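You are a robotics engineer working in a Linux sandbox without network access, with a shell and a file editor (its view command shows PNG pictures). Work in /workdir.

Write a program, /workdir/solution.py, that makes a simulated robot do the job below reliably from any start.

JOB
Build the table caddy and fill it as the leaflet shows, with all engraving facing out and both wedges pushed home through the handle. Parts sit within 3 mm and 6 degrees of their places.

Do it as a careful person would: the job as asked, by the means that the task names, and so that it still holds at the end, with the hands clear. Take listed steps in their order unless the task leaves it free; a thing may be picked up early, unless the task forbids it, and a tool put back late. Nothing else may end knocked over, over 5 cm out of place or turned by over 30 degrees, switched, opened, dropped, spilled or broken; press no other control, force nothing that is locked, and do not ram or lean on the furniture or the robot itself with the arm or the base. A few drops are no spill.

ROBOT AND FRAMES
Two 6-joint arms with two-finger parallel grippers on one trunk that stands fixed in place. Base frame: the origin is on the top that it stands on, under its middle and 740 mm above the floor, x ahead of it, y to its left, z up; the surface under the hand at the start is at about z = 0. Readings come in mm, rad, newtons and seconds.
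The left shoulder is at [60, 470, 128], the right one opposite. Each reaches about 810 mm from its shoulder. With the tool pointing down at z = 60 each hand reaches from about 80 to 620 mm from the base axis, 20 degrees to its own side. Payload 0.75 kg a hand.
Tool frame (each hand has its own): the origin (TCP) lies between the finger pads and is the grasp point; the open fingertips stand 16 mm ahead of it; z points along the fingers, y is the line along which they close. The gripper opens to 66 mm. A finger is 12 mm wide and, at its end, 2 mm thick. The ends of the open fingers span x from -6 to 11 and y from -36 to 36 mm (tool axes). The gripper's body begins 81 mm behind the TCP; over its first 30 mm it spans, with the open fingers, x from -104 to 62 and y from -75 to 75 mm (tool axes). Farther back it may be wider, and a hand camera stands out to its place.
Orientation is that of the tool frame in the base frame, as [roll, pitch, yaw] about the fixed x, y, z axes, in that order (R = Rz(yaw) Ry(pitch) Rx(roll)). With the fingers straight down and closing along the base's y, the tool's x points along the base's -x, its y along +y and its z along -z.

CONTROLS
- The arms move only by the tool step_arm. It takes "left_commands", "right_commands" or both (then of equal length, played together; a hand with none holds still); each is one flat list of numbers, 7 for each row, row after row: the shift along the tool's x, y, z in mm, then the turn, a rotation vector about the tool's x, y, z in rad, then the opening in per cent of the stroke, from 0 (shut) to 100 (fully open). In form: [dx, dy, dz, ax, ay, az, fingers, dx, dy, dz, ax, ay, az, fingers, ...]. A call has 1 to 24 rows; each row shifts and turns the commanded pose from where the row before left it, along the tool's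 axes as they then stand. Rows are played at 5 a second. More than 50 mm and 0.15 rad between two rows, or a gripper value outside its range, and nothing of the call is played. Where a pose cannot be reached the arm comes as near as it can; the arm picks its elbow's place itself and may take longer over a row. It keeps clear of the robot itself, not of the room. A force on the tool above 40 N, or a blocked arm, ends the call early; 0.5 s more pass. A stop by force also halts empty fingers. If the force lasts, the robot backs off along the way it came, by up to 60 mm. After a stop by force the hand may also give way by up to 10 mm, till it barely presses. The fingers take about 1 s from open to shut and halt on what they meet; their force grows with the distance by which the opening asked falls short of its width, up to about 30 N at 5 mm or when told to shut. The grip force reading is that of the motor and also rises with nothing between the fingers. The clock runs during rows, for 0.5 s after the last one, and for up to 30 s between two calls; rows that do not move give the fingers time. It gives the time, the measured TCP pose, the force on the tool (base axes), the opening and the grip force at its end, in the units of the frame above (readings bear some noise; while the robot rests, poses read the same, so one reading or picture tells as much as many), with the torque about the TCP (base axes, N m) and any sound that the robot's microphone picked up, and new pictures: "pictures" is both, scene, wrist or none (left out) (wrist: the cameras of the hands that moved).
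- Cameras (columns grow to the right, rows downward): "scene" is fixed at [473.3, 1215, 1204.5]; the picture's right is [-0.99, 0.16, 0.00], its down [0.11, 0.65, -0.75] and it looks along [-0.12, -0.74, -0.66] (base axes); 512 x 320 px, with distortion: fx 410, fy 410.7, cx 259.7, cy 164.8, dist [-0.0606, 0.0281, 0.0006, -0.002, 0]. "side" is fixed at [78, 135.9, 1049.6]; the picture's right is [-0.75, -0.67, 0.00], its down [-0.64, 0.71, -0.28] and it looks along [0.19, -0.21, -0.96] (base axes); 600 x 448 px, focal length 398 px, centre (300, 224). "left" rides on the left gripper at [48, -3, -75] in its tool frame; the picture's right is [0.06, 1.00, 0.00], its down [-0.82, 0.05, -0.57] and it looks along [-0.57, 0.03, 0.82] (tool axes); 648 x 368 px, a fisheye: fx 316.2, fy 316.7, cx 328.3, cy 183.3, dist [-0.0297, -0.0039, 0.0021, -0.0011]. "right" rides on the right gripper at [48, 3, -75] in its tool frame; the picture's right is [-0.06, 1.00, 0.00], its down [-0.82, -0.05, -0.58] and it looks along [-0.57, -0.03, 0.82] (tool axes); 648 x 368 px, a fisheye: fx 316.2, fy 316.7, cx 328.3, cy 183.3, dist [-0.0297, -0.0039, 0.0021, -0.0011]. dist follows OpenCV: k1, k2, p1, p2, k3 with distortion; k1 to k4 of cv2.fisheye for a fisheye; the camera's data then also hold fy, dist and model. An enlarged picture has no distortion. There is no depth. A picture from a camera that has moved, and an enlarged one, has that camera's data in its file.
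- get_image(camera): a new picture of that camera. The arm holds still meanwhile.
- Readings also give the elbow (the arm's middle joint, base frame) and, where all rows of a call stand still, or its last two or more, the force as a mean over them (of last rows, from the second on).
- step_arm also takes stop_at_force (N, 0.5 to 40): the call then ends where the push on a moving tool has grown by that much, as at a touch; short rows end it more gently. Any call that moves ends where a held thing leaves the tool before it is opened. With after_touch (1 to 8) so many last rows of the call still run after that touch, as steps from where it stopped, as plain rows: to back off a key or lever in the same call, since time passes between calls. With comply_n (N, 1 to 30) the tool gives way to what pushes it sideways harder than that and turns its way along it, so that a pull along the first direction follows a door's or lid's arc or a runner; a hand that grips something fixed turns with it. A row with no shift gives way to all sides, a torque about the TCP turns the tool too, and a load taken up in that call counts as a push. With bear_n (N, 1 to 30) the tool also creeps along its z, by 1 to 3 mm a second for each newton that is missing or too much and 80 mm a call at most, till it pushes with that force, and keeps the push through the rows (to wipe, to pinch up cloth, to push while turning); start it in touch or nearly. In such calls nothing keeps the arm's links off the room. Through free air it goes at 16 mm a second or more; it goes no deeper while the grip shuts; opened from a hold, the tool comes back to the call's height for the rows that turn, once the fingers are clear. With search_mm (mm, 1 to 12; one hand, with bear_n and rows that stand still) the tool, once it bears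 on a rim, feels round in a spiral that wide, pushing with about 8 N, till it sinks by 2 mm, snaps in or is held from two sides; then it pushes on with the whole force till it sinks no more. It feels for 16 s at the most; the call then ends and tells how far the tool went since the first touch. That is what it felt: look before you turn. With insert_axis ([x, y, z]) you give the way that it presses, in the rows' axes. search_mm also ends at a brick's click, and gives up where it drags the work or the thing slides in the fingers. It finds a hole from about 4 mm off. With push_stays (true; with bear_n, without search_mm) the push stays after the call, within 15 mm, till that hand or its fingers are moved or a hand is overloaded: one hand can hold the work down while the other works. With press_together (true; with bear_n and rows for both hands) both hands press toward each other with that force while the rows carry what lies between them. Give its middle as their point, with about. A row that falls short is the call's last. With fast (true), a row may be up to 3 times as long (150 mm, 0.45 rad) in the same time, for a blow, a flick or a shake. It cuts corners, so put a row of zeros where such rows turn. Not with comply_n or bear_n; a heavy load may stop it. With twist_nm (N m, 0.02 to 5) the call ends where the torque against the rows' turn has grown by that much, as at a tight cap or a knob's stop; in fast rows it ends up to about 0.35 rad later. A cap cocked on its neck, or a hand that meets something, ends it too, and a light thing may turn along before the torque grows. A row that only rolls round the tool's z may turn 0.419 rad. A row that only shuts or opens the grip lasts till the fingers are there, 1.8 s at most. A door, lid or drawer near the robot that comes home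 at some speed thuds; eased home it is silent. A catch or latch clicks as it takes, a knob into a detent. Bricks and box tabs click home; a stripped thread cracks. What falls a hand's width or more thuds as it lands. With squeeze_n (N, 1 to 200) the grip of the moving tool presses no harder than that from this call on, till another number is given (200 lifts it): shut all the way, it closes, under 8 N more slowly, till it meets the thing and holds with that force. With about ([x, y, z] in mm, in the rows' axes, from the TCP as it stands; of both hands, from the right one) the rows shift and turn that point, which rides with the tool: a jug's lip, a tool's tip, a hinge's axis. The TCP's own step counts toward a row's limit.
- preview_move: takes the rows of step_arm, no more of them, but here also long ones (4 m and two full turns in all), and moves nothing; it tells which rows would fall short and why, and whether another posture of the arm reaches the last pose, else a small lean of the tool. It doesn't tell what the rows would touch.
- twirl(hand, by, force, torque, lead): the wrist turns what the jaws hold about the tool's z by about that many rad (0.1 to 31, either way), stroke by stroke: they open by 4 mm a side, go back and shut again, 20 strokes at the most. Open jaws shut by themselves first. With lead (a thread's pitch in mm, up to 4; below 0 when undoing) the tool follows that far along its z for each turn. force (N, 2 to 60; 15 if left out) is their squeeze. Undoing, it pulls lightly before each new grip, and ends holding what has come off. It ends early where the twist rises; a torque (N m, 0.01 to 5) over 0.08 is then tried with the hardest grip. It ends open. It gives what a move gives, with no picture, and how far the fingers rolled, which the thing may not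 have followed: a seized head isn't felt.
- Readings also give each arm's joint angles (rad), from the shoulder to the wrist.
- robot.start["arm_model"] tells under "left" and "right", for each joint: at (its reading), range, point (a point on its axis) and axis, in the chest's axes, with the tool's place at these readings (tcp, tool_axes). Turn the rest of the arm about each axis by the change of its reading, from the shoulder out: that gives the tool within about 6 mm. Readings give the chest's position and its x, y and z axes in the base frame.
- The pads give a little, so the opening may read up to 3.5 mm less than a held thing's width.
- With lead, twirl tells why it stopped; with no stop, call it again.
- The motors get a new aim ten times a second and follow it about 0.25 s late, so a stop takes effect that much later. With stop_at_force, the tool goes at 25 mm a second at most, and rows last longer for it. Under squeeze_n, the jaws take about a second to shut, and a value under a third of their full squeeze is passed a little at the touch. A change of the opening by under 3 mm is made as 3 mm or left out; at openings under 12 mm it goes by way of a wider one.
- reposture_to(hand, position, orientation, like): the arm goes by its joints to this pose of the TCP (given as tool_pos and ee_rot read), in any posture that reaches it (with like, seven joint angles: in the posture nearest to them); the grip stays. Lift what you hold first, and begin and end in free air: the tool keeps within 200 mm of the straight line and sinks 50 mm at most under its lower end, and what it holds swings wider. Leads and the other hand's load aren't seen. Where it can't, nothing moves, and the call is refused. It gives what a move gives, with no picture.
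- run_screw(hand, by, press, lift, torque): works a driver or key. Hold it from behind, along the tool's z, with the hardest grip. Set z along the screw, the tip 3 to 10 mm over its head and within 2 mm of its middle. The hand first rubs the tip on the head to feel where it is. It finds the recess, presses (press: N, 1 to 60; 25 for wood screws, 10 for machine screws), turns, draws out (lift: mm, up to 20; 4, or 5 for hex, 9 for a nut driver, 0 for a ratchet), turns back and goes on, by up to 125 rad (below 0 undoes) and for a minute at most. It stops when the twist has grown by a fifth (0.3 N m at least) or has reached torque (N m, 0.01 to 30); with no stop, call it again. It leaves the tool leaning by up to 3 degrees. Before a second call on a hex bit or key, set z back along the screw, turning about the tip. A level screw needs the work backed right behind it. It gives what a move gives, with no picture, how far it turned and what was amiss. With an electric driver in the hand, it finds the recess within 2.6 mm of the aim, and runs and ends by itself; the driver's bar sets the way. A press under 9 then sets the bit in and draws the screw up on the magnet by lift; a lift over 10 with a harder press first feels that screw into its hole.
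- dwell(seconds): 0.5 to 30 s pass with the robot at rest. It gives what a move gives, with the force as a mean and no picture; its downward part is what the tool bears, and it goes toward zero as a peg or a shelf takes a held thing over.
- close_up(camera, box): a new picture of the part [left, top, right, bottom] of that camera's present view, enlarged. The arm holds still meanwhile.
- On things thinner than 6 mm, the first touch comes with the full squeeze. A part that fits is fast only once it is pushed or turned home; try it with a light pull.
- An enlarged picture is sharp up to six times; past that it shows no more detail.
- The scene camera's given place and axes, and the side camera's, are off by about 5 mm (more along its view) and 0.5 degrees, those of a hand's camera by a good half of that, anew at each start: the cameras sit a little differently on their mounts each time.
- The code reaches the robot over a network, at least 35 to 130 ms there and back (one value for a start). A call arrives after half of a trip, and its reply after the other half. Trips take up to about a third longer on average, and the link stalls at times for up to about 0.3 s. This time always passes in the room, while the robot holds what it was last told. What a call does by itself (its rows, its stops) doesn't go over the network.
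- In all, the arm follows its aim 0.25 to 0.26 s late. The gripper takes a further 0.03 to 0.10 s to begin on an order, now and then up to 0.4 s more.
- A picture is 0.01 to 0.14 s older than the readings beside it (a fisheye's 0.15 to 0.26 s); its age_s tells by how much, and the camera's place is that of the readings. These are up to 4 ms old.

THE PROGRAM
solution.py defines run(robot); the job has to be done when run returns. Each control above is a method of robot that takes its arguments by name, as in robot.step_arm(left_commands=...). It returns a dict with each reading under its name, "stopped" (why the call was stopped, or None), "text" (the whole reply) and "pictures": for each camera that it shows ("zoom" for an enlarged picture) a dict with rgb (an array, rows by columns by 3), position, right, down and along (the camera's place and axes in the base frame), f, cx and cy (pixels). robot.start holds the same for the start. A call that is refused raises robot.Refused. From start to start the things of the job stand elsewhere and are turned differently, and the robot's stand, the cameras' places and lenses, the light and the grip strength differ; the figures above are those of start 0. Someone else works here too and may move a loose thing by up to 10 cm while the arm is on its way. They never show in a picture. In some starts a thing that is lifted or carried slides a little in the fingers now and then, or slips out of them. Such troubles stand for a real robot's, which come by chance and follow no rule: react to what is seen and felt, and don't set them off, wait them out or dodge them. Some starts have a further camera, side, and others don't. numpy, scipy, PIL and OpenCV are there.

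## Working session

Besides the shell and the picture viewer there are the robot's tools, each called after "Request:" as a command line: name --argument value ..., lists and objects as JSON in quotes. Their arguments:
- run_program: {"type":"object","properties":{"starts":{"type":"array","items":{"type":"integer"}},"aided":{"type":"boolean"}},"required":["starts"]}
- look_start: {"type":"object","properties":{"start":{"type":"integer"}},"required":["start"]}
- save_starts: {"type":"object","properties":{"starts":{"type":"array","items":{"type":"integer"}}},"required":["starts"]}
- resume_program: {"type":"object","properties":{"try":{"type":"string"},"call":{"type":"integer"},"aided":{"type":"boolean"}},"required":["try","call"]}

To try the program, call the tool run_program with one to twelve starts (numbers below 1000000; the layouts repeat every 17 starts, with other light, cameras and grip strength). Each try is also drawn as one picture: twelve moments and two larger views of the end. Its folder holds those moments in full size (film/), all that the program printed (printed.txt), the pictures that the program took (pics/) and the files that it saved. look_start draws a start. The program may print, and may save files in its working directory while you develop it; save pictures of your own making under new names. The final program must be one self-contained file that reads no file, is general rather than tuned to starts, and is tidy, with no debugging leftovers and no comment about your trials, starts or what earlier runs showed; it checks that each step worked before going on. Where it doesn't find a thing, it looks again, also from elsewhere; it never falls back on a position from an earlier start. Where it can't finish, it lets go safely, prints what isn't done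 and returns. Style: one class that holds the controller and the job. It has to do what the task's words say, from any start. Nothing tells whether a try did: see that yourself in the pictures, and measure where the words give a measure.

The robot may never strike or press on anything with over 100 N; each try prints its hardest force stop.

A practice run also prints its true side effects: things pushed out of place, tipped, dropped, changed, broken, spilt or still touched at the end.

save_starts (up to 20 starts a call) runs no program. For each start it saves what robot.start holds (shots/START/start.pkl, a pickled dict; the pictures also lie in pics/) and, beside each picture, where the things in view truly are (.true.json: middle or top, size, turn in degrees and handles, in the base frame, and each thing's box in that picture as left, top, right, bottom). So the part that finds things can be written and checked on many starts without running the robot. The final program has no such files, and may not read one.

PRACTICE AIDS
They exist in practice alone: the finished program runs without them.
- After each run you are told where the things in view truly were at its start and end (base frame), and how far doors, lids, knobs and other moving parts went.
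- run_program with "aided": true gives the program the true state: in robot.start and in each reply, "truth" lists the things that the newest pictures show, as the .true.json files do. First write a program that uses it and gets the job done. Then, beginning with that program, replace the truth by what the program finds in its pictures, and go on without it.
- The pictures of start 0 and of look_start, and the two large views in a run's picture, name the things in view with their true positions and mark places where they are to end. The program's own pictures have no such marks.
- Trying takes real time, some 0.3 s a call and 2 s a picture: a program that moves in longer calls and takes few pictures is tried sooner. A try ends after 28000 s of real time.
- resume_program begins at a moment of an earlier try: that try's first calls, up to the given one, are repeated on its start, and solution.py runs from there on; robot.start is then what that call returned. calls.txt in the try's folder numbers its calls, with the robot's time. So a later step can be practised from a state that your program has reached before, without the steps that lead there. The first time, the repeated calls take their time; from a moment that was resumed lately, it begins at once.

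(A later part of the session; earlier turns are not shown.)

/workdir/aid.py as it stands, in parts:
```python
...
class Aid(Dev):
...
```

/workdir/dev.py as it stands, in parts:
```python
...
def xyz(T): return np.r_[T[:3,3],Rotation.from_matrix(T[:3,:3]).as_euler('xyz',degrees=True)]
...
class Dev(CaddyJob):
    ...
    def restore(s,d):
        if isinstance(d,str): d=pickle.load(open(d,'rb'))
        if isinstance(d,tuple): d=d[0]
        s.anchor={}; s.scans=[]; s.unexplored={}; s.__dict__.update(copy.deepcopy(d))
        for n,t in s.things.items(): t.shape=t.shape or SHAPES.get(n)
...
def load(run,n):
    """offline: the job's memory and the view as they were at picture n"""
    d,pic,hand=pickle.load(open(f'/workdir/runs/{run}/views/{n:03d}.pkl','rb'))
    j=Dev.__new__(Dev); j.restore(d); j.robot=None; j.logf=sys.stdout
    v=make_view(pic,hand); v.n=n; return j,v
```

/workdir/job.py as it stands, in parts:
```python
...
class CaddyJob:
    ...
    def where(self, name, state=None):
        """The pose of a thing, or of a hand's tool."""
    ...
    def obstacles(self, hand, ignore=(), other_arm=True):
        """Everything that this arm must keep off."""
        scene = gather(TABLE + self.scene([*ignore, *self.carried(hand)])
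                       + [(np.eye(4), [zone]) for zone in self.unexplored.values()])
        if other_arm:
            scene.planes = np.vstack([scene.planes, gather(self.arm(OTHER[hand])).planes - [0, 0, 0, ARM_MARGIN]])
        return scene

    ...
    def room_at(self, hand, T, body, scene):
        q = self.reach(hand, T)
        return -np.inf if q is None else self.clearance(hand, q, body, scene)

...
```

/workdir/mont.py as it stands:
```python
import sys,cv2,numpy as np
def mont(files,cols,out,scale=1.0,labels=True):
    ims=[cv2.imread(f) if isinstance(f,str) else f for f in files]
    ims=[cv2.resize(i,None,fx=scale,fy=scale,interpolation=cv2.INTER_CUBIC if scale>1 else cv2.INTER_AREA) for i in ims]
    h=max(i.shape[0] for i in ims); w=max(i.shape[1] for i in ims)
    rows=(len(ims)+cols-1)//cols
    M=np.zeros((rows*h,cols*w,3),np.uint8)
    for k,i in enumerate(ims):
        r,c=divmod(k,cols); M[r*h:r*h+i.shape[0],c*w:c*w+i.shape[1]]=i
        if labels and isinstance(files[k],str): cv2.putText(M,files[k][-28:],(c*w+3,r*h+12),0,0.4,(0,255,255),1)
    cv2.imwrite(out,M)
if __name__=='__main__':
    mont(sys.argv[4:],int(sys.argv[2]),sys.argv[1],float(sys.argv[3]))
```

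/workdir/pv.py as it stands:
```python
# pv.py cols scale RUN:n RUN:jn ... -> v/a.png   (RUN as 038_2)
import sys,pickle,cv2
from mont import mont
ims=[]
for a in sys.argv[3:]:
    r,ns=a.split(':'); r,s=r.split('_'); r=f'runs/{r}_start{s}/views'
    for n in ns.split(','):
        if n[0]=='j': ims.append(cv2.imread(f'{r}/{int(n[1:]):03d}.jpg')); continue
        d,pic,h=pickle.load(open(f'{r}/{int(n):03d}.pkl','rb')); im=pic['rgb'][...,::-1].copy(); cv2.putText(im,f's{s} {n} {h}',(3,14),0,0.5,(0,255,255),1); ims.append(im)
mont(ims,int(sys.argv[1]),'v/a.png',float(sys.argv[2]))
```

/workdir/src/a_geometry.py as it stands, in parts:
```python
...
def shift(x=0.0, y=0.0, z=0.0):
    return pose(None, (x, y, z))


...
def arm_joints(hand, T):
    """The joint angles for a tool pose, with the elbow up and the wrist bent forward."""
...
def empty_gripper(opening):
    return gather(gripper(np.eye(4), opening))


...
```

View /workdir/v/a.png

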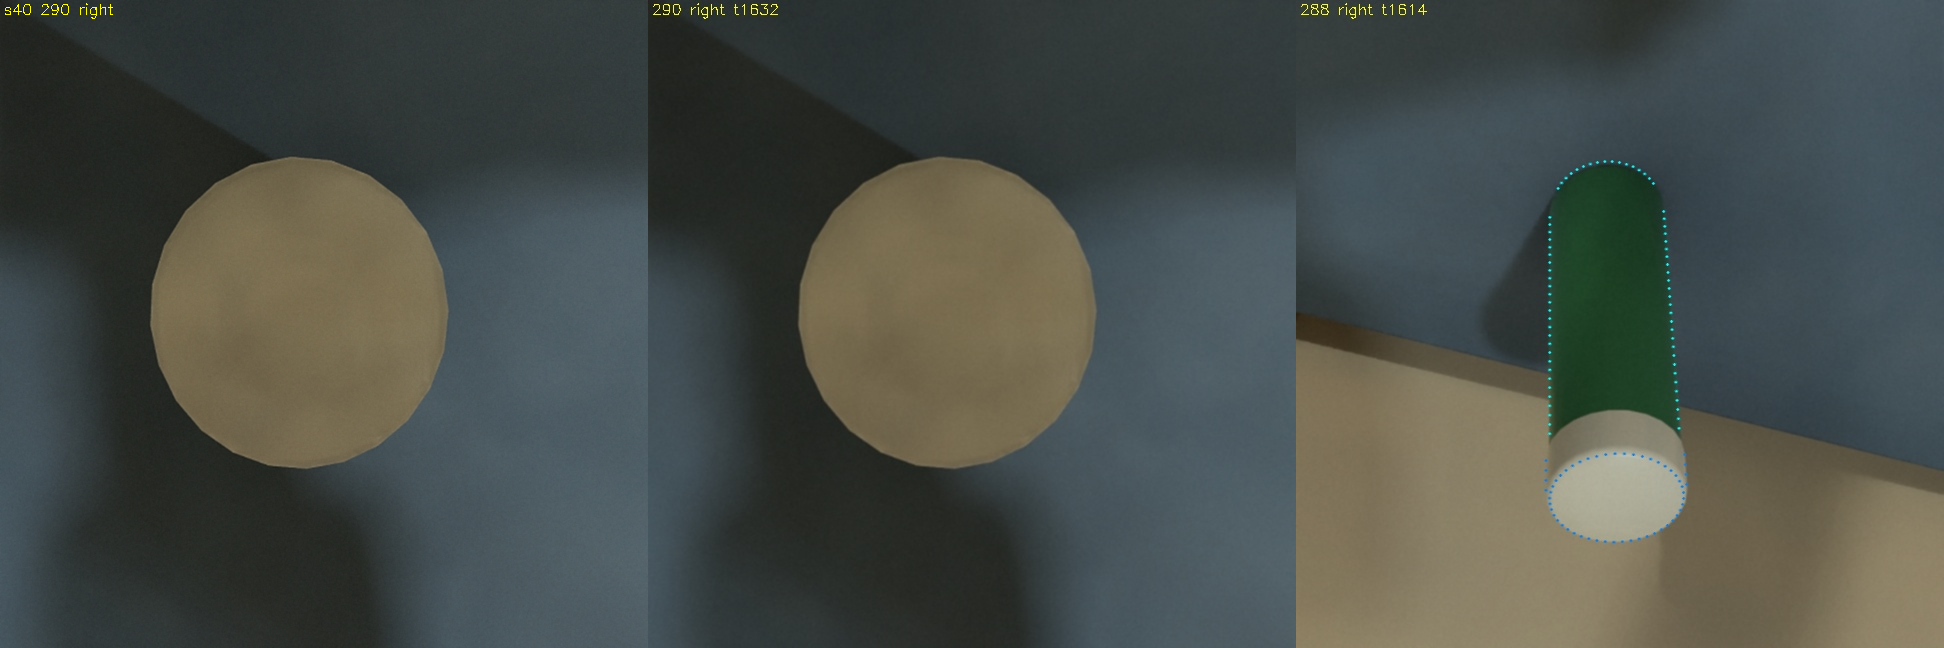

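```bash
cd /workdir && sed -n 177,215p runs/041_start40/log.txt | cut -c1-190; echo; grep -v "fit \|miss\|  run " runs/041_start39/log.txt | awk -F'[][]' '$2>=660 && $2<=760' | cut -c1-220; echo;  grep -v "fit \|miss\|  run " runs/041_start39/log.txt | awk -F'[][]' '$2>=1255 && $2<=1275 || $2>=1405 && $2<=1600' | cut -c1-220
```

```text
[300] NOTE the base isn't where it was | slide_base slide_base close_on look
[300] MARK trouble138 call 138
[303] watch left [-75, 18, 285, 0] True got -80 18 272
[303] fit 42 left rough {'base': (0.1, 517)} 0.23s
[303] fit 42 left rough {'base': (0.09, 517)} 0.11s
[303] fit 42 left rough {} 0.01s
[303] CHECK base 0 False [192.9 -41.9   5.1] n [-0. -0.  1.]
[307] watch left [-35, 18, 285, 0] True got -40 18 283
[307] fit 43 left rough {'base': (0.1, 500)} 0.26s
[307] fit 43 left rough {'base': (0.06, 487)} 0.11s
[307] fit 43 left rough {} 0.00s
[307] CHECK base 40 False [192.9 -41.9   5.1] n [-0. -0.  1.]
[312] watch left [-110, 32, 350, 0] True got -112 32 343
[312] fit 44 left rough {'deck': (0.92, 216), 'first wedge': (1.0, 24), 'second wedge': (1.0, 24), 'plaque': (0.96, 45)} 0.25s
[312] scan 44 (array([192.93, -41.86]), 'left', -35)
[316] watch left [-40, 32, 350, 0] True got -42 32 343
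[316] fit 45 left rough {'deck': (0.86, 791), 'handle': (1.0, 51), 'first end wall': (0.84, 83), 'second end wall': (0.91, 88), 'far long wall': (0.91, 148), 'near long wall': (1.0, 87), 'fi
[316] fit 45 left rough {'deck': (0.86, 792), 'handle': (1.0, 51), 'first end wall': (0.84, 83), 'second end wall': (0.91, 88), 'far long wall': (0.91, 148), 'near long wall': (1.0, 86), 'fi
[316] fit 45 left rough {'deck': (0.86, 792), 'handle': (1.0, 51), 'first end wall': (0.84, 83), 'second end wall': (0.91, 88), 'far long wall': (0.91, 148), 'near long wall': (1.0, 86)} 0.3
[316] scan 45 (array([192.93, -41.86]), 'left', 35)
[326] watch right [38, 32, 350, 0] True got 38 32 351
[326] fit 46 right rough {'deck': (0.89, 728), 'handle': (0.81, 313), 'second end wall': (0.84, 79), 'far long wall': (0.9, 204), 'near long wall': (0.82, 201), 'second wedge': (0.89, 26), '
[326] fit 46 right rough {'deck': (0.89, 728), 'handle': (0.81, 313), 'second end wall': (0.85, 79), 'far long wall': (0.9, 204), 'near long wall': (0.84, 201), 'second wedge': (0.88, 26), '
[326] fit 46 right rough {'deck': (0.89, 728), 'handle': (0.81, 313), 'second end wall': (0.84, 79), 'far long wall': (0.91, 204), 'near long wall': (0.84, 201), 'second wedge': (0.82, 26)} 
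[326] scan 46 (array([192.93, -41.86]), 'right', -35)
[332] watch right [108, 32, 350, 0] True got 108 32 350
[332] fit 47 right rough {'first end wall': (1.0, 88), 'second end wall': (0.88, 88), 'first wedge': (1.0, 24), 'second wedge': (1.0, 24), 'plaque': (0.88, 13)} 0.22s
[332] scan 47 (array([192.93, -41.86]), 'right', 35)
[332] SEARCH base 0.87 [271. -11.   5.] 88 up 4 0.7s
[336] watch right [65, 18, 285, 0] True got 68 19 284
[336] fit 48 right rough {'base': (0.95, 492)} 0.24s
[336] fit 48 right rough {'base': (0.96, 489)} 0.11s
[336] fit 48 right rough {'base': (0.95, 492)} 0.11s
[336] CONFIRM base True [272.   -9.7   5.4] -91.9 tilt 0.0
[346] fit 49 left rough {'base': (0.97, 403), 'plaque': (0.6, 25)} 0.25s
[351]    run left err [2.92 0.27 5.11] [-0.51 -0.47  0.05] q [ 0.25 -0.55 -0.04  0.12 -0.09  0.16] F [0.9, 0.0, 1.7]
[351]       miss 3.06
[354]    run left err [ 0.74  0.61 -0.58] [0.13 0.22 0.14] q [ 0.15  0.18 -0.21 -0.12  0.25  0.05] F [-1.2, 1.6, 0.5]
[354]       miss 0.94

[660] watch left [-71, 18, 285, 0] True got -70 15 305
[660] CHECK base 0 True [215.7  11.1   5.4] n [-0.  0.  1.]
[660] GRASP left far long wall 5.8 w 5.6 at [ 0. 38.  0.] q [-38.   8. 111.   0.  61.  51.] [-73.  41.  59.   0.  80. -72.] z [ 0.01 -0.   -1.  ] [ 0. -0. -1.] 0.1s
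[674] SEIZED left far long wall opening 4.3
[676] STOP stopped in row 6 (left hand): the held thing left the tool; the commanded pose is now the measured one ["left joints allow a turn about the tool's z of: [2.094, -3.84]", 'stopped in row 6 (left hand): the held
[676] NOTE the left arm was stopped: stopped in row 6 (left hand): the held thing left the tool; the commanded pose is now the measured one | step fetch pick pick slide play
[676] MARK trouble361 call 361
[677] realign left 2.9 False
[683] realign left 0.1 False
[685] watch left [-73, 32, 350, 0] True got -73 32 341
[685] scan 122 (array([343.75, 249.6 ]), 'left', -35)
[690] watch left [-3, 32, 350, 0] True got -3 32 343
[690] scan 123 (array([343.75, 249.6 ]), 'left', 35)
[699] watch right [33, 32, 350, 0] True got 37 41 352
[699] scan 124 (array([343.75, 249.6 ]), 'right', -35)
[708] watch right [103, 32, 350, 0] True got 99 39 317
[708] scan 125 (array([343.75, 249.6 ]), 'right', 35)
[708] FALLEN far long wall 0.83 [433. 252.  19.] n [ 0.   -0.01 -1.  ] x [ 0.   -1.    0.01] 4 2.7s
[720] watch left [5, 18, 285, 0] True got 3 18 275
[720] CHECK far long wall 35 False [433.1 252.1  18.9] n [ 0.   -0.01 -1.  ]
[724] watch left [-30, 18, 285, 0] True got -30 18 271
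[724] CHECK far long wall 0 False [433.1 252.1  18.9] n [ 0.   -0.01 -1.  ]
[727] watch left [-65, 18, 285, 0] True got -64 18 275
[727] CHECK far long wall -35 False [433.1 252.1  18.9] n [ 0.   -0.01 -1.  ]
[730] watch left [-52, 26, 350, 0] True got -53 26 343
[730] scan 129 (array([343.26, 278.02]), 'left', -18.147909137547902)
[740] watch right [93, 28, 350, 0] True got 104 52 363
[740] scan 130 (array([372.64, 315.23]), 'right', 24.74571818295614)
[740] FALLEN far long wall 0.68 [267. 241.  20.] n [ 0.01 -0.01 -1.  ] x [ 0.   -1.    0.01] 6 3.4s
[753] watch left [-13, 18, 285, 0] True got -12 18 279
[753] CHECK far long wall 35 False [267.4 241.   19.5] n [ 0.01 -0.01 -1.  ]
[758] watch left [-70, 18, 285, 0] True got -70 18 278
[758] CHECK far long wall 0 False [267.4 241.   19.5] n [ 0.01 -0.01 -1.  ]
[760] watch left [-83, 18, 285, 0] True got -81 18 278
[760] CHECK far long wall -35 False [267.4 241.   19.5] n [ 0.01 -0.01 -1.  ]

[1257] watch right [24, 42, 285, 0] True got 24 45 265
[1257] CHECK salt 0 True [ 545.  -251.8   43.9] n [-0. -0.  1.]
[1264] watch left [-71, 18, 285, 0] True got -72 17 300
[1264] CHECK base 0 True [216.2   9.5   5.2] n [-0.  0.  1.]
[1264] GRASP none right salt 306 0.3s
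[1264] GRASP none right salt 306 0.3s
[1264] NOTE aside salt
[1271] watch right [24, 42, 285, 0] True got 25 44 272
[1271] CHECK salt 0 True [ 544.8 -251.9   44. ] n [-0. -0.  1.]
[1271] GRASP none right salt 306 0.3s
[1271] GRASP none right salt 306 0.2s
[1271] GRASP none right salt 306 0.3s
[1271] GRASP none right salt 306 0.2s
[1271] GRASP none right salt 306 0.3s
[1271] GRASP none right salt 306 0.2s
[1271] GRASP none right salt 306 0.3s
[1271] GRASP none right salt 306 0.3s
[1271] GRASP none right salt 306 0.3s
[1271] GRASP none right salt 306 0.2s
[1271] NOTE no room to take the salt | step
[1271] MARK trouble684 call 684
[1275] watch right [24, 42, 285, 0] True got 25 45 270
[1275] CHECK salt 0 True [ 544.9 -252.    44. ] n [-0. -0.  1.]
[1275] GRASP none right salt 306 0.3s
[1275] GRASP none right salt 306 0.2s
[1275] GRASP none right salt 306 0.3s
[1275] GRASP none right salt 306 0.2s
[1275] GRASP none right salt 306 0.3s
[1275] GRASP none right salt 306 0.3s
[1275] GRASP none right salt 306 0.3s
[1275] GRASP none right salt 306 0.3s
[1275] GRASP none right salt 306 0.3s
[1275] GRASP none right salt 306 0.3s
[1275] NOTE no room to take the salt | step
[1275] MARK trouble686 call 686
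[1409] watch right [24, 42, 285, 0] True got 24 44 269
[1409] CHECK salt 0 True [ 543.4 -252.2   44. ] n [-0. -0.  1.]
[1409] GRASP none right salt 306 0.3s
[1409] GRASP none right salt 306 0.2s
[1409] GRASP none right salt 306 0.3s
[1409] GRASP none right salt 306 0.2s
[1409] GRASP none right salt 306 0.3s
[1409] GRASP none right salt 306 0.3s
[1409] GRASP none right salt 306 0.3s
[1409] GRASP none right salt 306 0.3s
[1409] GRASP none right salt 306 0.3s
[1409] GRASP none right salt 306 0.3s
[1409] NOTE no room to take the salt | step
[1409] MARK trouble740 call 740
[1414] watch right [24, 42, 285, 0] True got 25 45 268
[1414] CHECK salt 0 True [ 543.1 -252.5   44. ] n [-0. -0.  1.]
[1414] GRASP right salt -1.3 w 34 at [ 2. 11. 71.] q [ 15.  20. 103.  56.  31. -81.] [-21. -15. 149.  78.  15. -93.] z [ 0.43  0.56 -0.71] [ 0.71  0.   -0.71] 0.3s
[1414] GRASP right salt -1.3 w 34 at [ 2. 11. 71.] q [ 15.  20. 103.  56.  31. -81.] [-21. -15. 149.  78.  15. -93.] z [ 0.43  0.56 -0.71] [ 0.71  0.   -0.71] 0.3s
[1430] SEIZED right salt opening 31.9
[1432] MARK held_salt call 751
[1452] ENTER salt 16 0.0 True [-2.  -0.4 -5.3] F [0.4, -0.4, 0.0]
[1453] SINK salt 10 True [-1.  -0.9 -1.2] F [0.9, 1.5, 2.9] base [216.  10. 178.]
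[1456] SINK salt 0 True [ 2.2 -1.9  1.8] F [-1.9, -0.1, 7.1] base [216.  10. 178.]
[1462] realign right 1.5 False
[1467] watch right [-56, 42, 285, 0] True got -55 44 269
[1467] CHECK salt 0 True [ 380.3 -542.3   44. ] n [-0. -0.  1.]
[1469] watch right [-56, 42, 285, 0] True got -55 45 270
[1469] CHECK salt 0 True [ 380.2 -542.8   44. ] n [-0. -0.  1.]
[1478] watch left [-71, 18, 285, 0] True got -73 17 300
[1478] CHECK base 0 True [216.4   9.6   5.2] n [-0.  0.  1.]
[1478] GRASP right salt 9.4 w 34 at [ 0.  0. 66.] q [-12.   1. 117.   0.  61. -53.] [  66.   44.   49.   -0.   88. -152.] z [ 0.  0. -1.] [ 0. -0. -1.] 0.5s
[1497] SEIZED right salt opening 32.6
[1499] MARK held_salt call 784
[1499] NOTE no free way for the right arm | step set_in travel
[1499] MARK trouble784 call 784
[1512] ENTER salt 16 0.0 True [-1.9  1.2 -5.9] F [0.3, 0.8, 2.2]
[1513] SINK salt 10 True [-1.2  0.9 -2. ] F [0.7, 0.3, 1.2] base [216.  10. 178.]
[1516] SINK salt 0 True [-0.4  0.6 -1. ] F [0.0, 0.5, 2.1] base [216.  10. 178.]
[1521] realign right 1.6 False
[1528] watch right [-56, 42, 285, 0] True got -56 44 269
[1528] CHECK salt 0 True [ 379.3 -539.4   44. ] n [-0. -0.  1.]
[1537] watch left [-71, 18, 285, 0] True got -73 17 299
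[1537] CHECK base 0 True [216.1   9.8   5.1] n [-0.  0.  1.]
[1537] GRASP right salt 9.4 w 34 at [ 0. -0. 66.] q [-12.   1. 118.   0.  61. -12.] [  66.   44.   49.   -0.   88. -152.] z [ 0.  0. -1.] [ 0. -0. -1.] 0.7s
[1556] SEIZED right salt opening 32.9
[1558] MARK held_salt call 814
[1578] watch left [-140, 50, 320] True got -140 51 314
[1588] watch left [-50, 50, 320] True got -50 51 314
```

```bash
cd /workdir && grep -v "fit \|miss\|  run \|watch" runs/041_start39/log.txt | awk -F'[][]' '$2>=760 && $2<=900' | cut -c1-200; cat src/c_pictures.py | sed -n 95,181p; python3 pv.py 3 1.0 041_39:122,123,124,125,129,130
```

```text
[760] CHECK far long wall -35 False [267.4 241.   19.5] n [ 0.01 -0.01 -1.  ]
[765] scan 134 (array([346.5 , 264.65]), 'left', 25.17454194811998)
[773] scan 135 (array([356.73, 312.75]), 'right', -3.8443513146742774)
[773] FALLEN far long wall 0.59 [342. 248.  39.] n [-0.99 -0.01  0.11] x [ 0.01 -1.   -0.01] 8 3.6s
[785] INK far long wall 136 0.489
[785] CHECK far long wall 35 True [345.3 250.5  37.4] n [-1.    0.    0.01]
[790] INK far long wall 137 0.497
[790] CHECK far long wall 0 True [346.1 251.   37.5] n [-1. -0. -0.]
[792] INK far long wall 138 0.495
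[792] CHECK far long wall -35 True [346.2 250.9  37.4] n [-1. -0. -0.]
[796] CHECK base 0 True [215.8  10.9   5.3] n [-0.  0.  1.]
[796] GRASP left far long wall 5.7 w 5.6 at [ 0. 38.  0.] q [-38.   8. 111.  -0.  61.  52.] [-73.  41.  58.   0.  80. -72.] z [ 0. -0. -1.] [ 0. -0. -1.] 0.1s
[811] SEIZED left far long wall opening 4.3
[812] MARK held_far_long_wall call 423
[862] ENTER far long wall 50.0 -3.5 True [-2.2 -0.5 -9.7 -2.5 -0.3 -1.4] F [-0.7, 3.9, -0.8]
[866] SINK far long wall 44.0 True [-3.4  0.5 -4.3 -3.4  0.4 -3.5] F [-0.4, 0.2, 1.3] base [214.  11. 179.]
[872] SINK far long wall 16 True [-1.4 -0.8 -1.4 -1.4 -0.6 -0.4] F [0.0, -1.8, 1.5] base [215.  11. 179.]
[882] ENTER far long wall 8 0 True [ 0.   0.7 -5.7  0.   0.8 -4.9] F [-1.1, 7.0, 0.4]
[884] SINK far long wall 0 True [-0.2 -0.  -0.3 -0.2 -0.1 -0.3] F [1.3, -3.3, 7.5] base [215.  11. 179.]
    return np.where(found, np.arctan2(-gy, -gx) * 8 / np.pi, np.nan)


def edge_distances(sectors):
    """For 16 directions, each pixel's distance to an edge of that direction."""
    found, maps = np.isfinite(sectors), np.empty((16, *sectors.shape), np.float16)
    for k in range(16):
        free = np.ones(found.shape, np.uint8)
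        free[found] = np.abs((sectors[found] - k + 8) % 16 - 8) > 0.9
        maps[k] = np.minimum(cv2.distanceTransform(free, cv2.DIST_L2, 3), 99)
    return maps


def sight_lines(view):
    """The direction that each cell of 8 by 8 pixels of a fisheye picture sees, in the camera's frame."""
    cells = np.stack(np.meshgrid(np.arange(4, view.size[0], 8), np.arange(4, view.size[1], 8)), -1)
    bent = (cells - view.centre) / view.focal
    radius = np.linalg.norm(bent, axis=2, keepdims=True)
    angle = radius / (1 + view.fisheye[0] * radius ** 2)
    return np.dstack([unit(bent) * np.sin(angle), np.cos(angle)]), in_frame(view, cells, 0)


def make_scan(view, camera, arms, known):
    """A whole picture made ready for searching: its colours less the table's, and its edges off some known points."""
    rays, framed = sight_lines(view)
    rays, eye = rays @ camera[:3, :3].T, camera[:3, 3]
    ends = eye + rays * eye[2] / np.maximum(-rays[..., 2:], 0.2)
    free = framed & ~blocked(arms, eye, ends.reshape(-1, 3), 2.0).reshape(framed.shape)
    tones = np.log(view.rgb + 6) @ np.float32([[1, 0, 0], [-1, 1, 1], [0, -1, 0]])
    ground = tones[4::8, 4::8][free & (np.abs(ends[..., :2] - [280, 0]) < [240, 560]).all(-1)]
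    warmth = ground[:, 0] + ground[:, 1]
    table = np.median(ground[warmth <= np.quantile(warmth, 0.3)], axis=0)
    pixels, explained = project(view, apply(inv(camera), known)).round().astype(int), np.zeros(tones.shape[:2])
    explained[tuple(pixels[in_frame(view, pixels)].T[::-1])] = 1
    sectors = np.where(cv2.dilate(explained, np.ones((5, 5))), np.nan, edge_sectors(view))
    return Record(camera=camera, ends=ends, free=free, tones=tones - table, sectors=sectors, focal=view.focal,
                  centre=view.centre, size=view.size, fisheye=view.fisheye)


def evidence(scan, colour, screens):
    """For each pixel, 1 where it has the colour, 0 where it hasn't, and -1 where a known thing hides the table."""
    hidden = blocked(screens, scan.camera[:3, 3], scan.ends.reshape(-1, 3), 1.0).reshape(scan.free.shape)
    hidden = np.kron(hidden | ~scan.free, np.ones((8, 8), bool))
    marks = np.where(hidden, -1, ((scan.tones > colour[0]) & (scan.tones < colour[1])).all(-1))
    marks[[0, -1]] = marks[:, [0, -1]] = -1
    return marks.astype(np.int8)


def likeness(shape, stance, places, scans, marks):
    """How well the scans show a thing at each of some places (x, y and heading), from 0 to 1."""
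    R = Rotation.from_rotvec(places[:, 2:] * Z).as_matrix()
    origins, R = R @ stance[:3, 3] + places * [1, 1, 0], R @ stance[:3, :3]
    probes, split = np.vstack([shape.covered, shape.beside]), [0, len(shape.covered)]
    hits, seen = np.zeros((2, len(places), 2))
    for scan, image in zip(scans, marks):
        sights, axes = origins - scan.camera[:3, 3], R.copy()
        if shape.profile:
            axes[..., 1] = unit(np.cross(sights, R[..., 2]))
            axes[..., 0] = np.cross(axes[..., 1], R[..., 2])
        points = (probes @ axes.transpose(0, 2, 1) + sights[:, None]) @ scan.camera[:3, :3]
        pixels = np.clip(project(scan, points.astype(np.float32)) + 0.5, 0, scan.size - 1).astype(np.int16)
        values = image[pixels[..., 1], pixels[..., 0]]
        weights = np.minimum(400 / np.linalg.norm(sights, axis=1, keepdims=True), 1) ** 4
        hits += weights * np.add.reduceat(values > 0, split, axis=1, dtype=int)
        seen += weights * np.add.reduceat(values >= 0, split, axis=1, dtype=int)
    doubt = 0.15 * np.array([len(shape.covered), len(shape.beside)])
    return hits[:, 0] / (seen + doubt)[:, 0] * ((seen - hits) / (seen + doubt))[:, 1] ** 2


def outline_gains(shape, R, middles, scan, maps, depths, limit):
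    """For each of some poses of a plate, how much more of its outline a scan shows than it belies."""
    every = len(shape.points) // 50 + 1
    P, N = (shape.points[::every] - shape.middle).astype(np.float32), shape.normals[::every].astype(np.float32)
    axes = (R.transpose(0, 2, 1) @ scan.camera[:3, :3]).astype(np.float32)
    origins = apply(inv(scan.camera), middles).astype(np.float32)[:, None]
    eye = -origins @ axes.transpose(0, 2, 1)
    side = np.sign(eye[..., 2])
    points = P @ axes + origins + side[..., None] * axes[:, 2:] * shape.thick / 2
    pixels = project(scan, points)
    along = project(scan, points + np.cross(Z, N).astype(np.float32) @ axes) - pixels
    sectors = np.round(np.arctan2(along[..., 1], along[..., 0]) * 8 / np.pi + 4 * side).astype(int) % 16
    x, y = np.moveaxis(np.clip(pixels + 0.5, 0, scan.size - 1).astype(int), 2, 0)
    seen = in_frame(scan, pixels) & (depths[y // 8, x // 8] > np.linalg.norm(points, axis=2) - 10)
    weights = seen * np.minimum(3 * np.abs(unit(eye)[..., 2]), 1) * np.where(((eye - P) * N).sum(2) > 0, 1, 0.5)
    return (weights * (0.7 - np.minimum(maps[sectors, y, x].astype(np.float32) / limit, 1))).mean(1)
```

View /workdir/v/a.png

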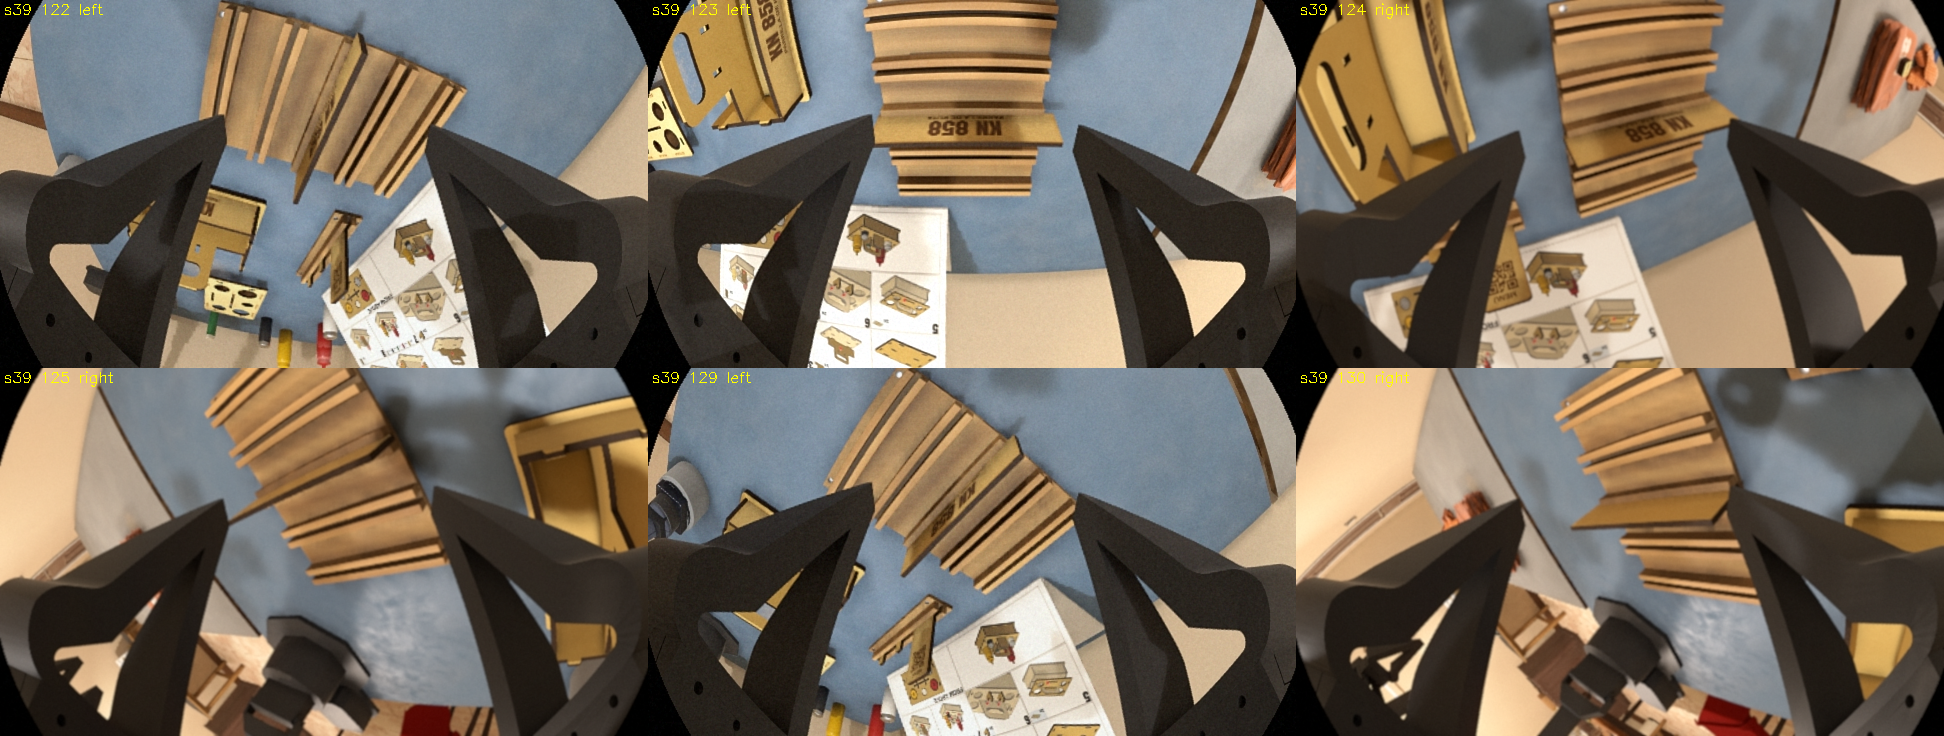

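```bash
cd /workdir && sed -n 130,247p src/a_geometry.py | grep -v '^$' | head -90; cat > t7.py <<'E'
from aid import *
j=Aid.__new__(Aid); j.restore('/workdir/runs/041_start39/mark_trouble684.pkl'); j.robot=None; j.logf=sys.stdout
name='salt'; hand='right'
for n in ('leaflet','salt',*CONDIMENTS): print(n,xyz(j.where(n)).round())
sc=j.obstacles(hand,[name,*CONDIMENTS],False); R=[]
for g in HANDLING[name].grasps:
    A=j.where(name)@g.pose
    r=[round(float(j.room_at(hand,W,empty_gripper(o),sc)),1) for o,W in ((g.opening,A),(g.opening,shift(z=38)@A),(66,A@shift(z=-59)))]
    R.append((min(r),r,g.cost,A[:3,2].round(2),np.degrees(arm_joints(hand,A)).round(),np.degrees(arm_joints(hand,A@shift(z=-59))).round()))
for r in sorted(R,key=lambda r:-r[0])[:6]: print(*r[1:])
print()
for r in sorted(R,key=lambda r:-r[1][0])[:14]: print(*r[1:])
E
python3 t7.py
```

```text
def placed(T, solids):
    """The planes of solids that stand at T, as an array of solids by planes by 4."""
    return np.array([s.planes for s in solids]) @ inv(T)
def gather(parts):
    """The planes and the points of (pose, solids) pairs."""
    return Record(planes=np.vstack([placed(T, solids) for T, solids in parts]),
                  points=np.vstack([apply(T, s.points) for T, solids in parts for s in solids]))
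def distances(planes, points):
    """How far each point lies outside the nearest solid."""
    flat = planes.reshape(-1, 4).astype(np.float32)
    heights = flat[:, :3] @ points.T.astype(np.float32) + flat[:, 3:]
    return heights.reshape(len(planes), 10, len(points)).max(1).min(0)
def first_cuts(planes, eye, points, margin):
    """The share of the way from the eye to each point that is free of solids."""
    start = (planes[..., :3] @ eye + planes[..., 3] - margin)[..., None]
    end = planes[..., :3] @ points.T + planes[..., 3:] - margin
    near = ~((start > 0) & (end > 0)).any(1).all(1)
    start, end = start[near], end[near]
    where = start / np.where(np.abs(start - end) < 1e-9, 1e-9, start - end)
    enter = np.where(start > end, where, 0).max(1)
    leave = np.where(start < end, where, 1).min(1)
    return np.where(enter < leave, enter, 1).min(0, initial=1)
def blocked(planes, eye, points, margin):
    return first_cuts(planes, eye, points, margin) < 1
def rest_heights(planes, points):
    """How far each of some clouds of points has to be raised to rest on the solids or on the table."""
    eye = np.r_[np.median(points[:, 0, :2], axis=0), 1e5]
    steps = np.arange(-250, 251, 5.0)
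    heights = np.array([1 - first_cuts(planes, eye, lattice([eye[0] + step], eye[1] + steps, [0]), 0)
                        for step in steps]) * eye[2]
    index = np.clip((points[..., :2] - eye[:2] + 252.5) // 5, 0, 100).astype(int)
    return (heights[index[..., 0], index[..., 1]] - points[..., 2]).max(1)
# ---------------------------------------------------------------- the arms
HANDS = ("left", "right")
OTHER = {"left": "right", "right": "left"}
SHOULDER = {"left": np.array([60.0, 470, 128]), "right": np.array([60.0, -470, 128])}
ELBOW, FOREARM, TOOL = np.array([59.55, 0, 300]), 300.0, 199.7
JOINT_LOW = np.array([-2.6, -1.3, 0.42, -2.3, 0.25, -3.0])
JOINT_HIGH = np.array([2.6, 1.18, 2.9, 2.3, 2.15, 3.0])
STROKE = 66.0
TIP, PAD = 16.0, 2.5
FINGER = solid([*corners(-3.5, 8.5, 0, 2, TIP, TIP), *corners(-26, 32, 5, 29, -40, -58)], 4.0)
PALM = [block(-22, 27, -75, 75, -96, -76), block(-20, 25, -48, 48, -76, -56),
        block(-108, -55, -27, 27, -137, -86), block(42, 64, -13, 13, -98, -76),
        block(-60, 27, -35, 35, -205, -96, step=20)]
UPPER_ARM = [block(-35, 80, -45, 45, 60, 335, step=40)]
LOWER_ARM = [block(-32, 32, -38, 38, -30, FOREARM + 25, step=25)]
def arm_frames(hand, q):
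    """The frames of the six joints and of the tool."""
    frames, T = [], pose(None, SHOULDER[hand])
    for angle, axis, link in zip(q, (2, 1, 1, 2, 1, 2), (0, 0, ELBOW, (0, 0, FOREARM), 0, 0)):
        T = T @ pose(rot(np.eye(3)[axis] * angle), link)
        frames.append(T)
    return frames + [T @ shift(z=TOOL)]
def arm_joints(hand, T):
    """The joint angles for a tool pose, with the elbow up and the wrist bent forward."""
    x, y, z = T[:3, 3] - TOOL * T[:3, 2] - SHOULDER[hand]
    upper, crook = np.linalg.norm(ELBOW), np.arctan2(ELBOW[0], ELBOW[2])
    cosine = (x * x + y * y + z * z - upper ** 2 - FOREARM ** 2) / (2 * upper * FOREARM)
    bend = np.arccos(np.clip(cosine, -1, 1))
    waist = np.arctan2(y, x)
    lean = (np.arctan2(np.hypot(x, y), z) - crook
            - np.arctan2(FOREARM * np.sin(bend), upper + FOREARM * np.cos(bend)))
    M = (rot((0, 0, waist)) @ rot((0, lean + bend + crook, 0))).T @ T[:3, :3]
    return np.array([waist, lean, bend + crook, np.arctan2(M[1, 2], M[0, 2]),
                     np.arccos(np.clip(M[2, 2], -1, 1)), np.arctan2(M[2, 1], -M[2, 0])])
def joint_twists(frames):
    """The tool's twist about the base's origin for a turn of each joint."""
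    axes = np.array([T[:3, k] for T, k in zip(frames, (2, 1, 1, 2, 1, 2))])
    return np.vstack([np.cross([T[:3, 3] for T in frames[:6]], axes).T, axes.T])
def joint_loads(frames, twists):
    """The moment of the arm's weight about each joint, in kg m."""
    masses = np.array([apply(frames[1], ELBOW / 2), apply(frames[2], (0, 0, FOREARM / 2)),
                       apply(frames[6], (-10, 0, -110))])
    rise = twists[2] + masses[:, 1:2] * twists[3] - masses[:, 0:1] * twists[4]
    carried = np.array([[1, 1, 0, 0, 0, 0], [1, 1, 1, 0, 0, 0], [1, 1, 1, 1, 1, 1]])
    return -0.8 * (rise * carried).sum(0) / 1000
def gripper(tool, opening):
    """The (pose, solids) pairs of a gripper, the fingers first."""
    return [(tool @ np.diag([1.0, side, 1, 1]) @ shift(y=opening / 2), [FINGER]) for side in (1, -1)] + [(tool, PALM)]
@functools.lru_cache
def empty_gripper(opening):
    return gather(gripper(np.eye(4), opening))
def links(hand, q):
    frames = arm_frames(hand, q)
    return [(frames[1], UPPER_ARM), (frames[2], LOWER_ARM)]
leaflet [604. -45.   0.   0.   0.  -0.]
salt [ 545. -252.   -0.    0.    0.  -29.]
salt [ 545. -252.   -0.    0.    0.  -29.]
pepper [ 422. -434.   -0.   -0.    0. -106.]
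toothpicks [ 274. -482.    0.    0.    0. -175.]
ketchup [ 584. -403.   -0.   -0.   -0.  103.]
mustard [ 500. -520.    0.    0.   -0.   -0.]
[0.9, 1.4, 33.2] 6.0 [ 0.54  0.68 -0.5 ] [ 12.  22. 112. 100.  34.  56.] [  7.  12. 119.  94.  37.  59.]
[0.9, 1.4, 33.2] 6.0 [ 0.54  0.68 -0.5 ] [  13.   21.  111.   99.   33. -122.] [   7.   12.  119.   93.   37. -119.]
[0.4, 4.3, 26.2] 3.0 [ 0.31  0.39 -0.87] [ 18.  23.  92.  24.  42. 132.] [ 16.  15.  94.  23.  48. 133.]
[0.3, 2.4, 30.8] 4.5 [ 0.44  0.55 -0.71] [ 15.  20. 103.  57.  30.  99.] [ 11.  11. 109.  53.  35. 102.]
[0.3, 2.4, 30.7] 4.5 [ 0.44  0.55 -0.71] [ 15.  20. 103.  56.  30. -79.] [ 12.  11. 108.  52.  35. -76.]
[-5.3, 4.1, 19.6] 8 [ 0.57  0.71 -0.42] [ 11.  26. 114. 114.  40.  40.] [  5.  17. 123. 108.  43.  42.]

[0.9, 1.4, 33.2] 6.0 [ 0.54  0.68 -0.5 ] [ 12.  22. 112. 100.  34.  56.] [  7.  12. 119.  94.  37.  59.]
[0.9, 1.4, 33.2] 6.0 [ 0.54  0.68 -0.5 ] [  13.   21.  111.   99.   33. -122.] [   7.   12.  119.   93.   37. -119.]
[0.4, 4.3, 26.2] 3.0 [ 0.31  0.39 -0.87] [ 18.  23.  92.  24.  42. 132.] [ 16.  15.  94.  23.  48. 133.]
[0.3, 2.4, 30.8] 4.5 [ 0.44  0.55 -0.71] [ 15.  20. 103.  57.  30.  99.] [ 11.  11. 109.  53.  35. 102.]
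[0.3, 2.4, 30.7] 4.5 [ 0.44  0.55 -0.71] [ 15.  20. 103.  56.  30. -79.] [ 12.  11. 108.  52.  35. -76.]
[-5.3, 4.1, 19.6] 8 [ 0.57  0.71 -0.42] [ 11.  26. 114. 114.  40.  40.] [  5.  17. 123. 108.  43.  42.]
[-5.3, 4.1, 29.2] 8 [ 0.57  0.71 -0.42] [  11.   25.  114.  114.   39. -139.] [   6.   17.  123.  108.   43. -137.]
[-5.8, 4.5, 20.4] 8 [ 0.62  0.77 -0.17] [  10.   32.  117.  130.   58. -156.] [   3.   26.  126.  124.   63. -157.]
[-6.5, -6.5, 20.4] 8 [ 0.31  0.93 -0.17] [   4.   38.  103.  101.   68. -141.] [  -4.   34.  108.   96.   73. -142.]
[-6.8, -6.8, 22.5] 3.0 [ 0.16  0.47 -0.87] [ 15.  27.  85.  31.  54. 108.] [ 12.  21.  85.  29.  61. 109.]
[-6.8, -6.8, 18.6] 3.0 [ 0.16  0.47 -0.87] [ 15.  28.  84.  31.  55. -71.] [ 12.  21.  84.  29.  62. -70.]
[-7.0, -7.0, 19.6] 8 [ 0.29  0.86 -0.42] [  6.  33. 101.  87.  56.  52.] [ -1.  27. 106.  82.  61.  53.]
[-7.0, -7.0, 29.5] 8 [ 0.29  0.86 -0.42] [   6.   32.  101.   87.   56. -127.] [  -1.   26.  106.   82.   61. -126.]
[-9.0, -9.0, 29.2] 4.5 [ 0.23  0.67 -0.71] [11. 26. 93. 54. 49. 86.] [ 6. 20. 96. 51. 56. 87.]
```

```bash
cd /workdir && grep -H "SEARCH leaflet\|SEARCH racks" runs/04[01]*/log.txt | cut -c6-120; for r in runs/040*; do echo $r; grep -o "leaflet middle [^;]*" $r/*.txt | head -1; done; ls runs/041_start39 | head -30; grep "\] scan" runs/041_start39/log.txt | head -16; cat t4.py
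```

```text
040_start1/log.txt:[72] SEARCH racks 0.71 [303. 294.   0.] 0 up 3 0.3s
040_start1/log.txt:[118] SEARCH leaflet 0.63 [551.  86.   0.] 0 up 10 0.7s
040_start13/log.txt:[74] SEARCH racks 0.67 [360. 242.   0.] 0 up 3 0.3s
040_start13/log.txt:[118] SEARCH leaflet 0.69 [617. -42.   0.] 0 up 10 0.7s
040_start14/log.txt:[74] SEARCH racks 0.67 [350. 243.   0.] -1 up 3 0.3s
040_start14/log.txt:[122] SEARCH leaflet 0.54 [588.  12.   0.] -4 up 10 0.7s
040_start3/log.txt:[71] SEARCH racks 0.75 [310. 195.   0.] -2 up 3 0.3s
040_start3/log.txt:[117] SEARCH leaflet 0.59 [566. -26.   0.] 0 up 10 0.8s
040_start7/log.txt:[70] SEARCH racks 0.69 [353. 292.   0.] -2 up 3 0.3s
040_start7/log.txt:[117] SEARCH leaflet 0.63 [597.  95.   0.] -2 up 10 0.7s
040_start8/log.txt:[82] SEARCH racks 0.71 [354. 244.   0.] -2 up 3 0.3s
040_start8/log.txt:[131] SEARCH leaflet 0.57 [596.  50.   0.] 0 up 10 0.8s
041_start34/log.txt:[66] SEARCH racks 0.67 [362. 239.   0.] -1 up 3 0.2s
041_start34/log.txt:[112] SEARCH leaflet 0.58 [602.  21.   0.] -2 up 11 0.7s
041_start36/log.txt:[81] SEARCH racks 0.73 [359. 240.   0.] -1 up 3 0.2s
041_start36/log.txt:[132] SEARCH leaflet 0.56 [608.  -1.   0.] 2 up 11 0.7s
041_start38/log.txt:[75] SEARCH racks 0.67 [368. 239.   0.] -3 up 3 0.2s
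041_start38/log.txt:[122] SEARCH leaflet 0.58 [607. -11.   0.] -4 up 11 0.7s
041_start39/log.txt:[67] SEARCH racks 0.68 [350. 245.   0.] -2 up 3 0.2s
041_start39/log.txt:[113] SEARCH leaflet 0.65 [604. -45.   0.] 0 up 11 0.6s
041_start40/log.txt:[76] SEARCH racks 0.61 [356. 245.   0.] -1 up 3 0.2s
041_start40/log.txt:[124] SEARCH leaflet 0.62 [605.  15.   0.] -2 up 11 0.7s
041_start43/log.txt:[68] SEARCH racks 0.74 [304. 240.   0.] -1 up 3 0.3s
041_start43/log.txt:[120] SEARCH leaflet 0.67 [540. -15.   0.] -5 up 11 0.6s
runs/040_start1
runs/040_start13
runs/040_start14
runs/040_start3
runs/040_start7
runs/040_start8
calls.txt
fallen_125.pkl
fallen_130.pkl
fallen_135.pkl
film
film.png
log.txt
mark_based.pkl
mark_deck.pkl
mark_far_long_wall.pkl
mark_first_end_wall.pkl
mark_first_wedge.pkl
mark_handle.pkl
mark_held_deck.pkl
mark_held_far_long_wall.pkl
mark_held_first_end_wall.pkl
mark_held_first_wedge.pkl
mark_held_handle.pkl
mark_held_ketchup.pkl
mark_held_mustard.pkl
mark_held_near_long_wall.pkl
mark_held_pepper.pkl
mark_held_plaque.pkl
mark_held_salt.pkl
mark_held_second_end_wall.pkl
mark_held_second_wedge.pkl
mark_held_toothpicks.pkl
mark_ketchup.pkl
mark_mustard.pkl
mark_near_long_wall.pkl
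[14] scan 1 ((215, -100), 'right')
[16] scan 2 ((220, 0), 'right')
[61] scan 11 ((330, 245), 'left')
[64] scan 12 ((430, 120), 'left')
[67] scan 13 ((330, 20), 'left')
[80] scan 16 ((200, -120), 'right')
[83] scan 17 ((400, -100), 'right')
[86] scan 18 ((520, -230), 'right')
[92] scan 19 ((570, -400), 'right')
[95] scan 20 ((420, -520), 'right')
[102] scan 21 ((220, -520), 'right')
[105] scan 22 ((250, -410), 'right')
[113] scan 23 ((330, -300), 'right')
[685] scan 122 (array([343.75, 249.6 ]), 'left', -35)
[690] scan 123 (array([343.75, 249.6 ]), 'left', 35)
[699] scan 124 (array([343.75, 249.6 ]), 'right', -35)
from dev import *
from mont import mont
import re,resource
def rescan(run,n):
    j,v=load(run,n); j.missing=set(); j.logf=open('/dev/null','w'); own=j.arm(v.hand)
    shown=j.visible_edges(v,j.match(v,["base","deck",*IN_RACK],True),j.state)
    known=np.vstack([np.zeros(3),*(apply(j.where(name),e[0]) for name,e in shown.items())])
    return j,v,make_scan(v,j.where(v.hand+' camera'),gather(own[:2]+own[3:]+j.arm(OTHER[v.hand])).planes,known)
if __name__=='__main__':
    run='040_start3'; ns=[int(m[1]) for l in open(f'runs/{run}/log.txt') if (m:=re.match(r'\[\d+\] scan (\d+)',l)) and int(m[1])>50]
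    print(ns)
    S=[rescan(run,n) for n in (53,54,55)]
    j=S[-1][0]; j.scans=[s[2] for s in S]; name='first end wall'
    for k in range(4):
        last=shift(331,31,50)@turn('z',-90+10*k)@UPRIGHT
        t=time.process_time(); sc,T=j.search_fallen(name,last,[]); print(round(sc,2),apply(T,SHAPES[name].middle).round(1),T[:3,2],T[:3,0],f'{time.process_time()-t:.1f}s')
    ims=[]
    for jj,v,s in S:
        jj.put(name,T,np.zeros(6)); im=jj.draw(v,[name]); ims+=[im,np.repeat((np.isfinite(s.sectors)*255).astype(np.uint8)[...,None],3,2)]
    mont(ims,2,'v/a.png',1); print(resource.getrusage(0).ru_maxrss/1e3)
```

```bash
cd /workdir && python3 - <<'E'
import json,glob
for s in (1,3,7,8,13,14):
    for f in sorted(glob.glob(f'shots/{s}/pics/*scene*.true.json')):
        d=json.load(open(f)); d=d if isinstance(d,list) else d.get('things',d)
        print(s,[{k:v for k,v in t.items() if k!='box'} for t in d if 'leaflet' in t['name']])
E
python3 pv.py 3 1.0 041_39:12,13,17,18,19,23
```

```text
1 [{'name': 'caddy leaflet', 'centre': [549.0, 89.0, 133.0], 'size': [420.0, 193.0, 265.0], 'yaw': -90.0, 'tilt': 0, 'foot_top_z': [0.0, 265.0]}]
3 []
7 [{'name': 'caddy leaflet', 'centre': [604.0, 106.0, 133.0], 'size': [420.0, 193.0, 265.0], 'yaw': -92.0, 'tilt': 0, 'foot_top_z': [0.0, 265.0]}]
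8 [{'name': 'caddy leaflet', 'centre': [599.0, 59.0, 133.0], 'size': [420.0, 193.0, 265.0], 'yaw': -88.0, 'tilt': 0, 'foot_top_z': [0.0, 265.0]}]
13 [{'name': 'caddy leaflet', 'centre': [613.0, -41.0, 133.0], 'size': [420.0, 193.0, 265.0], 'yaw': -90.0, 'tilt': 0, 'foot_top_z': [0.0, 265.0]}]
14 [{'name': 'caddy leaflet', 'centre': [593.0, 41.0, 133.0], 'size': [420.0, 193.0, 265.0], 'yaw': -95.0, 'tilt': 0, 'foot_top_z': [0.0, 265.0]}]
```

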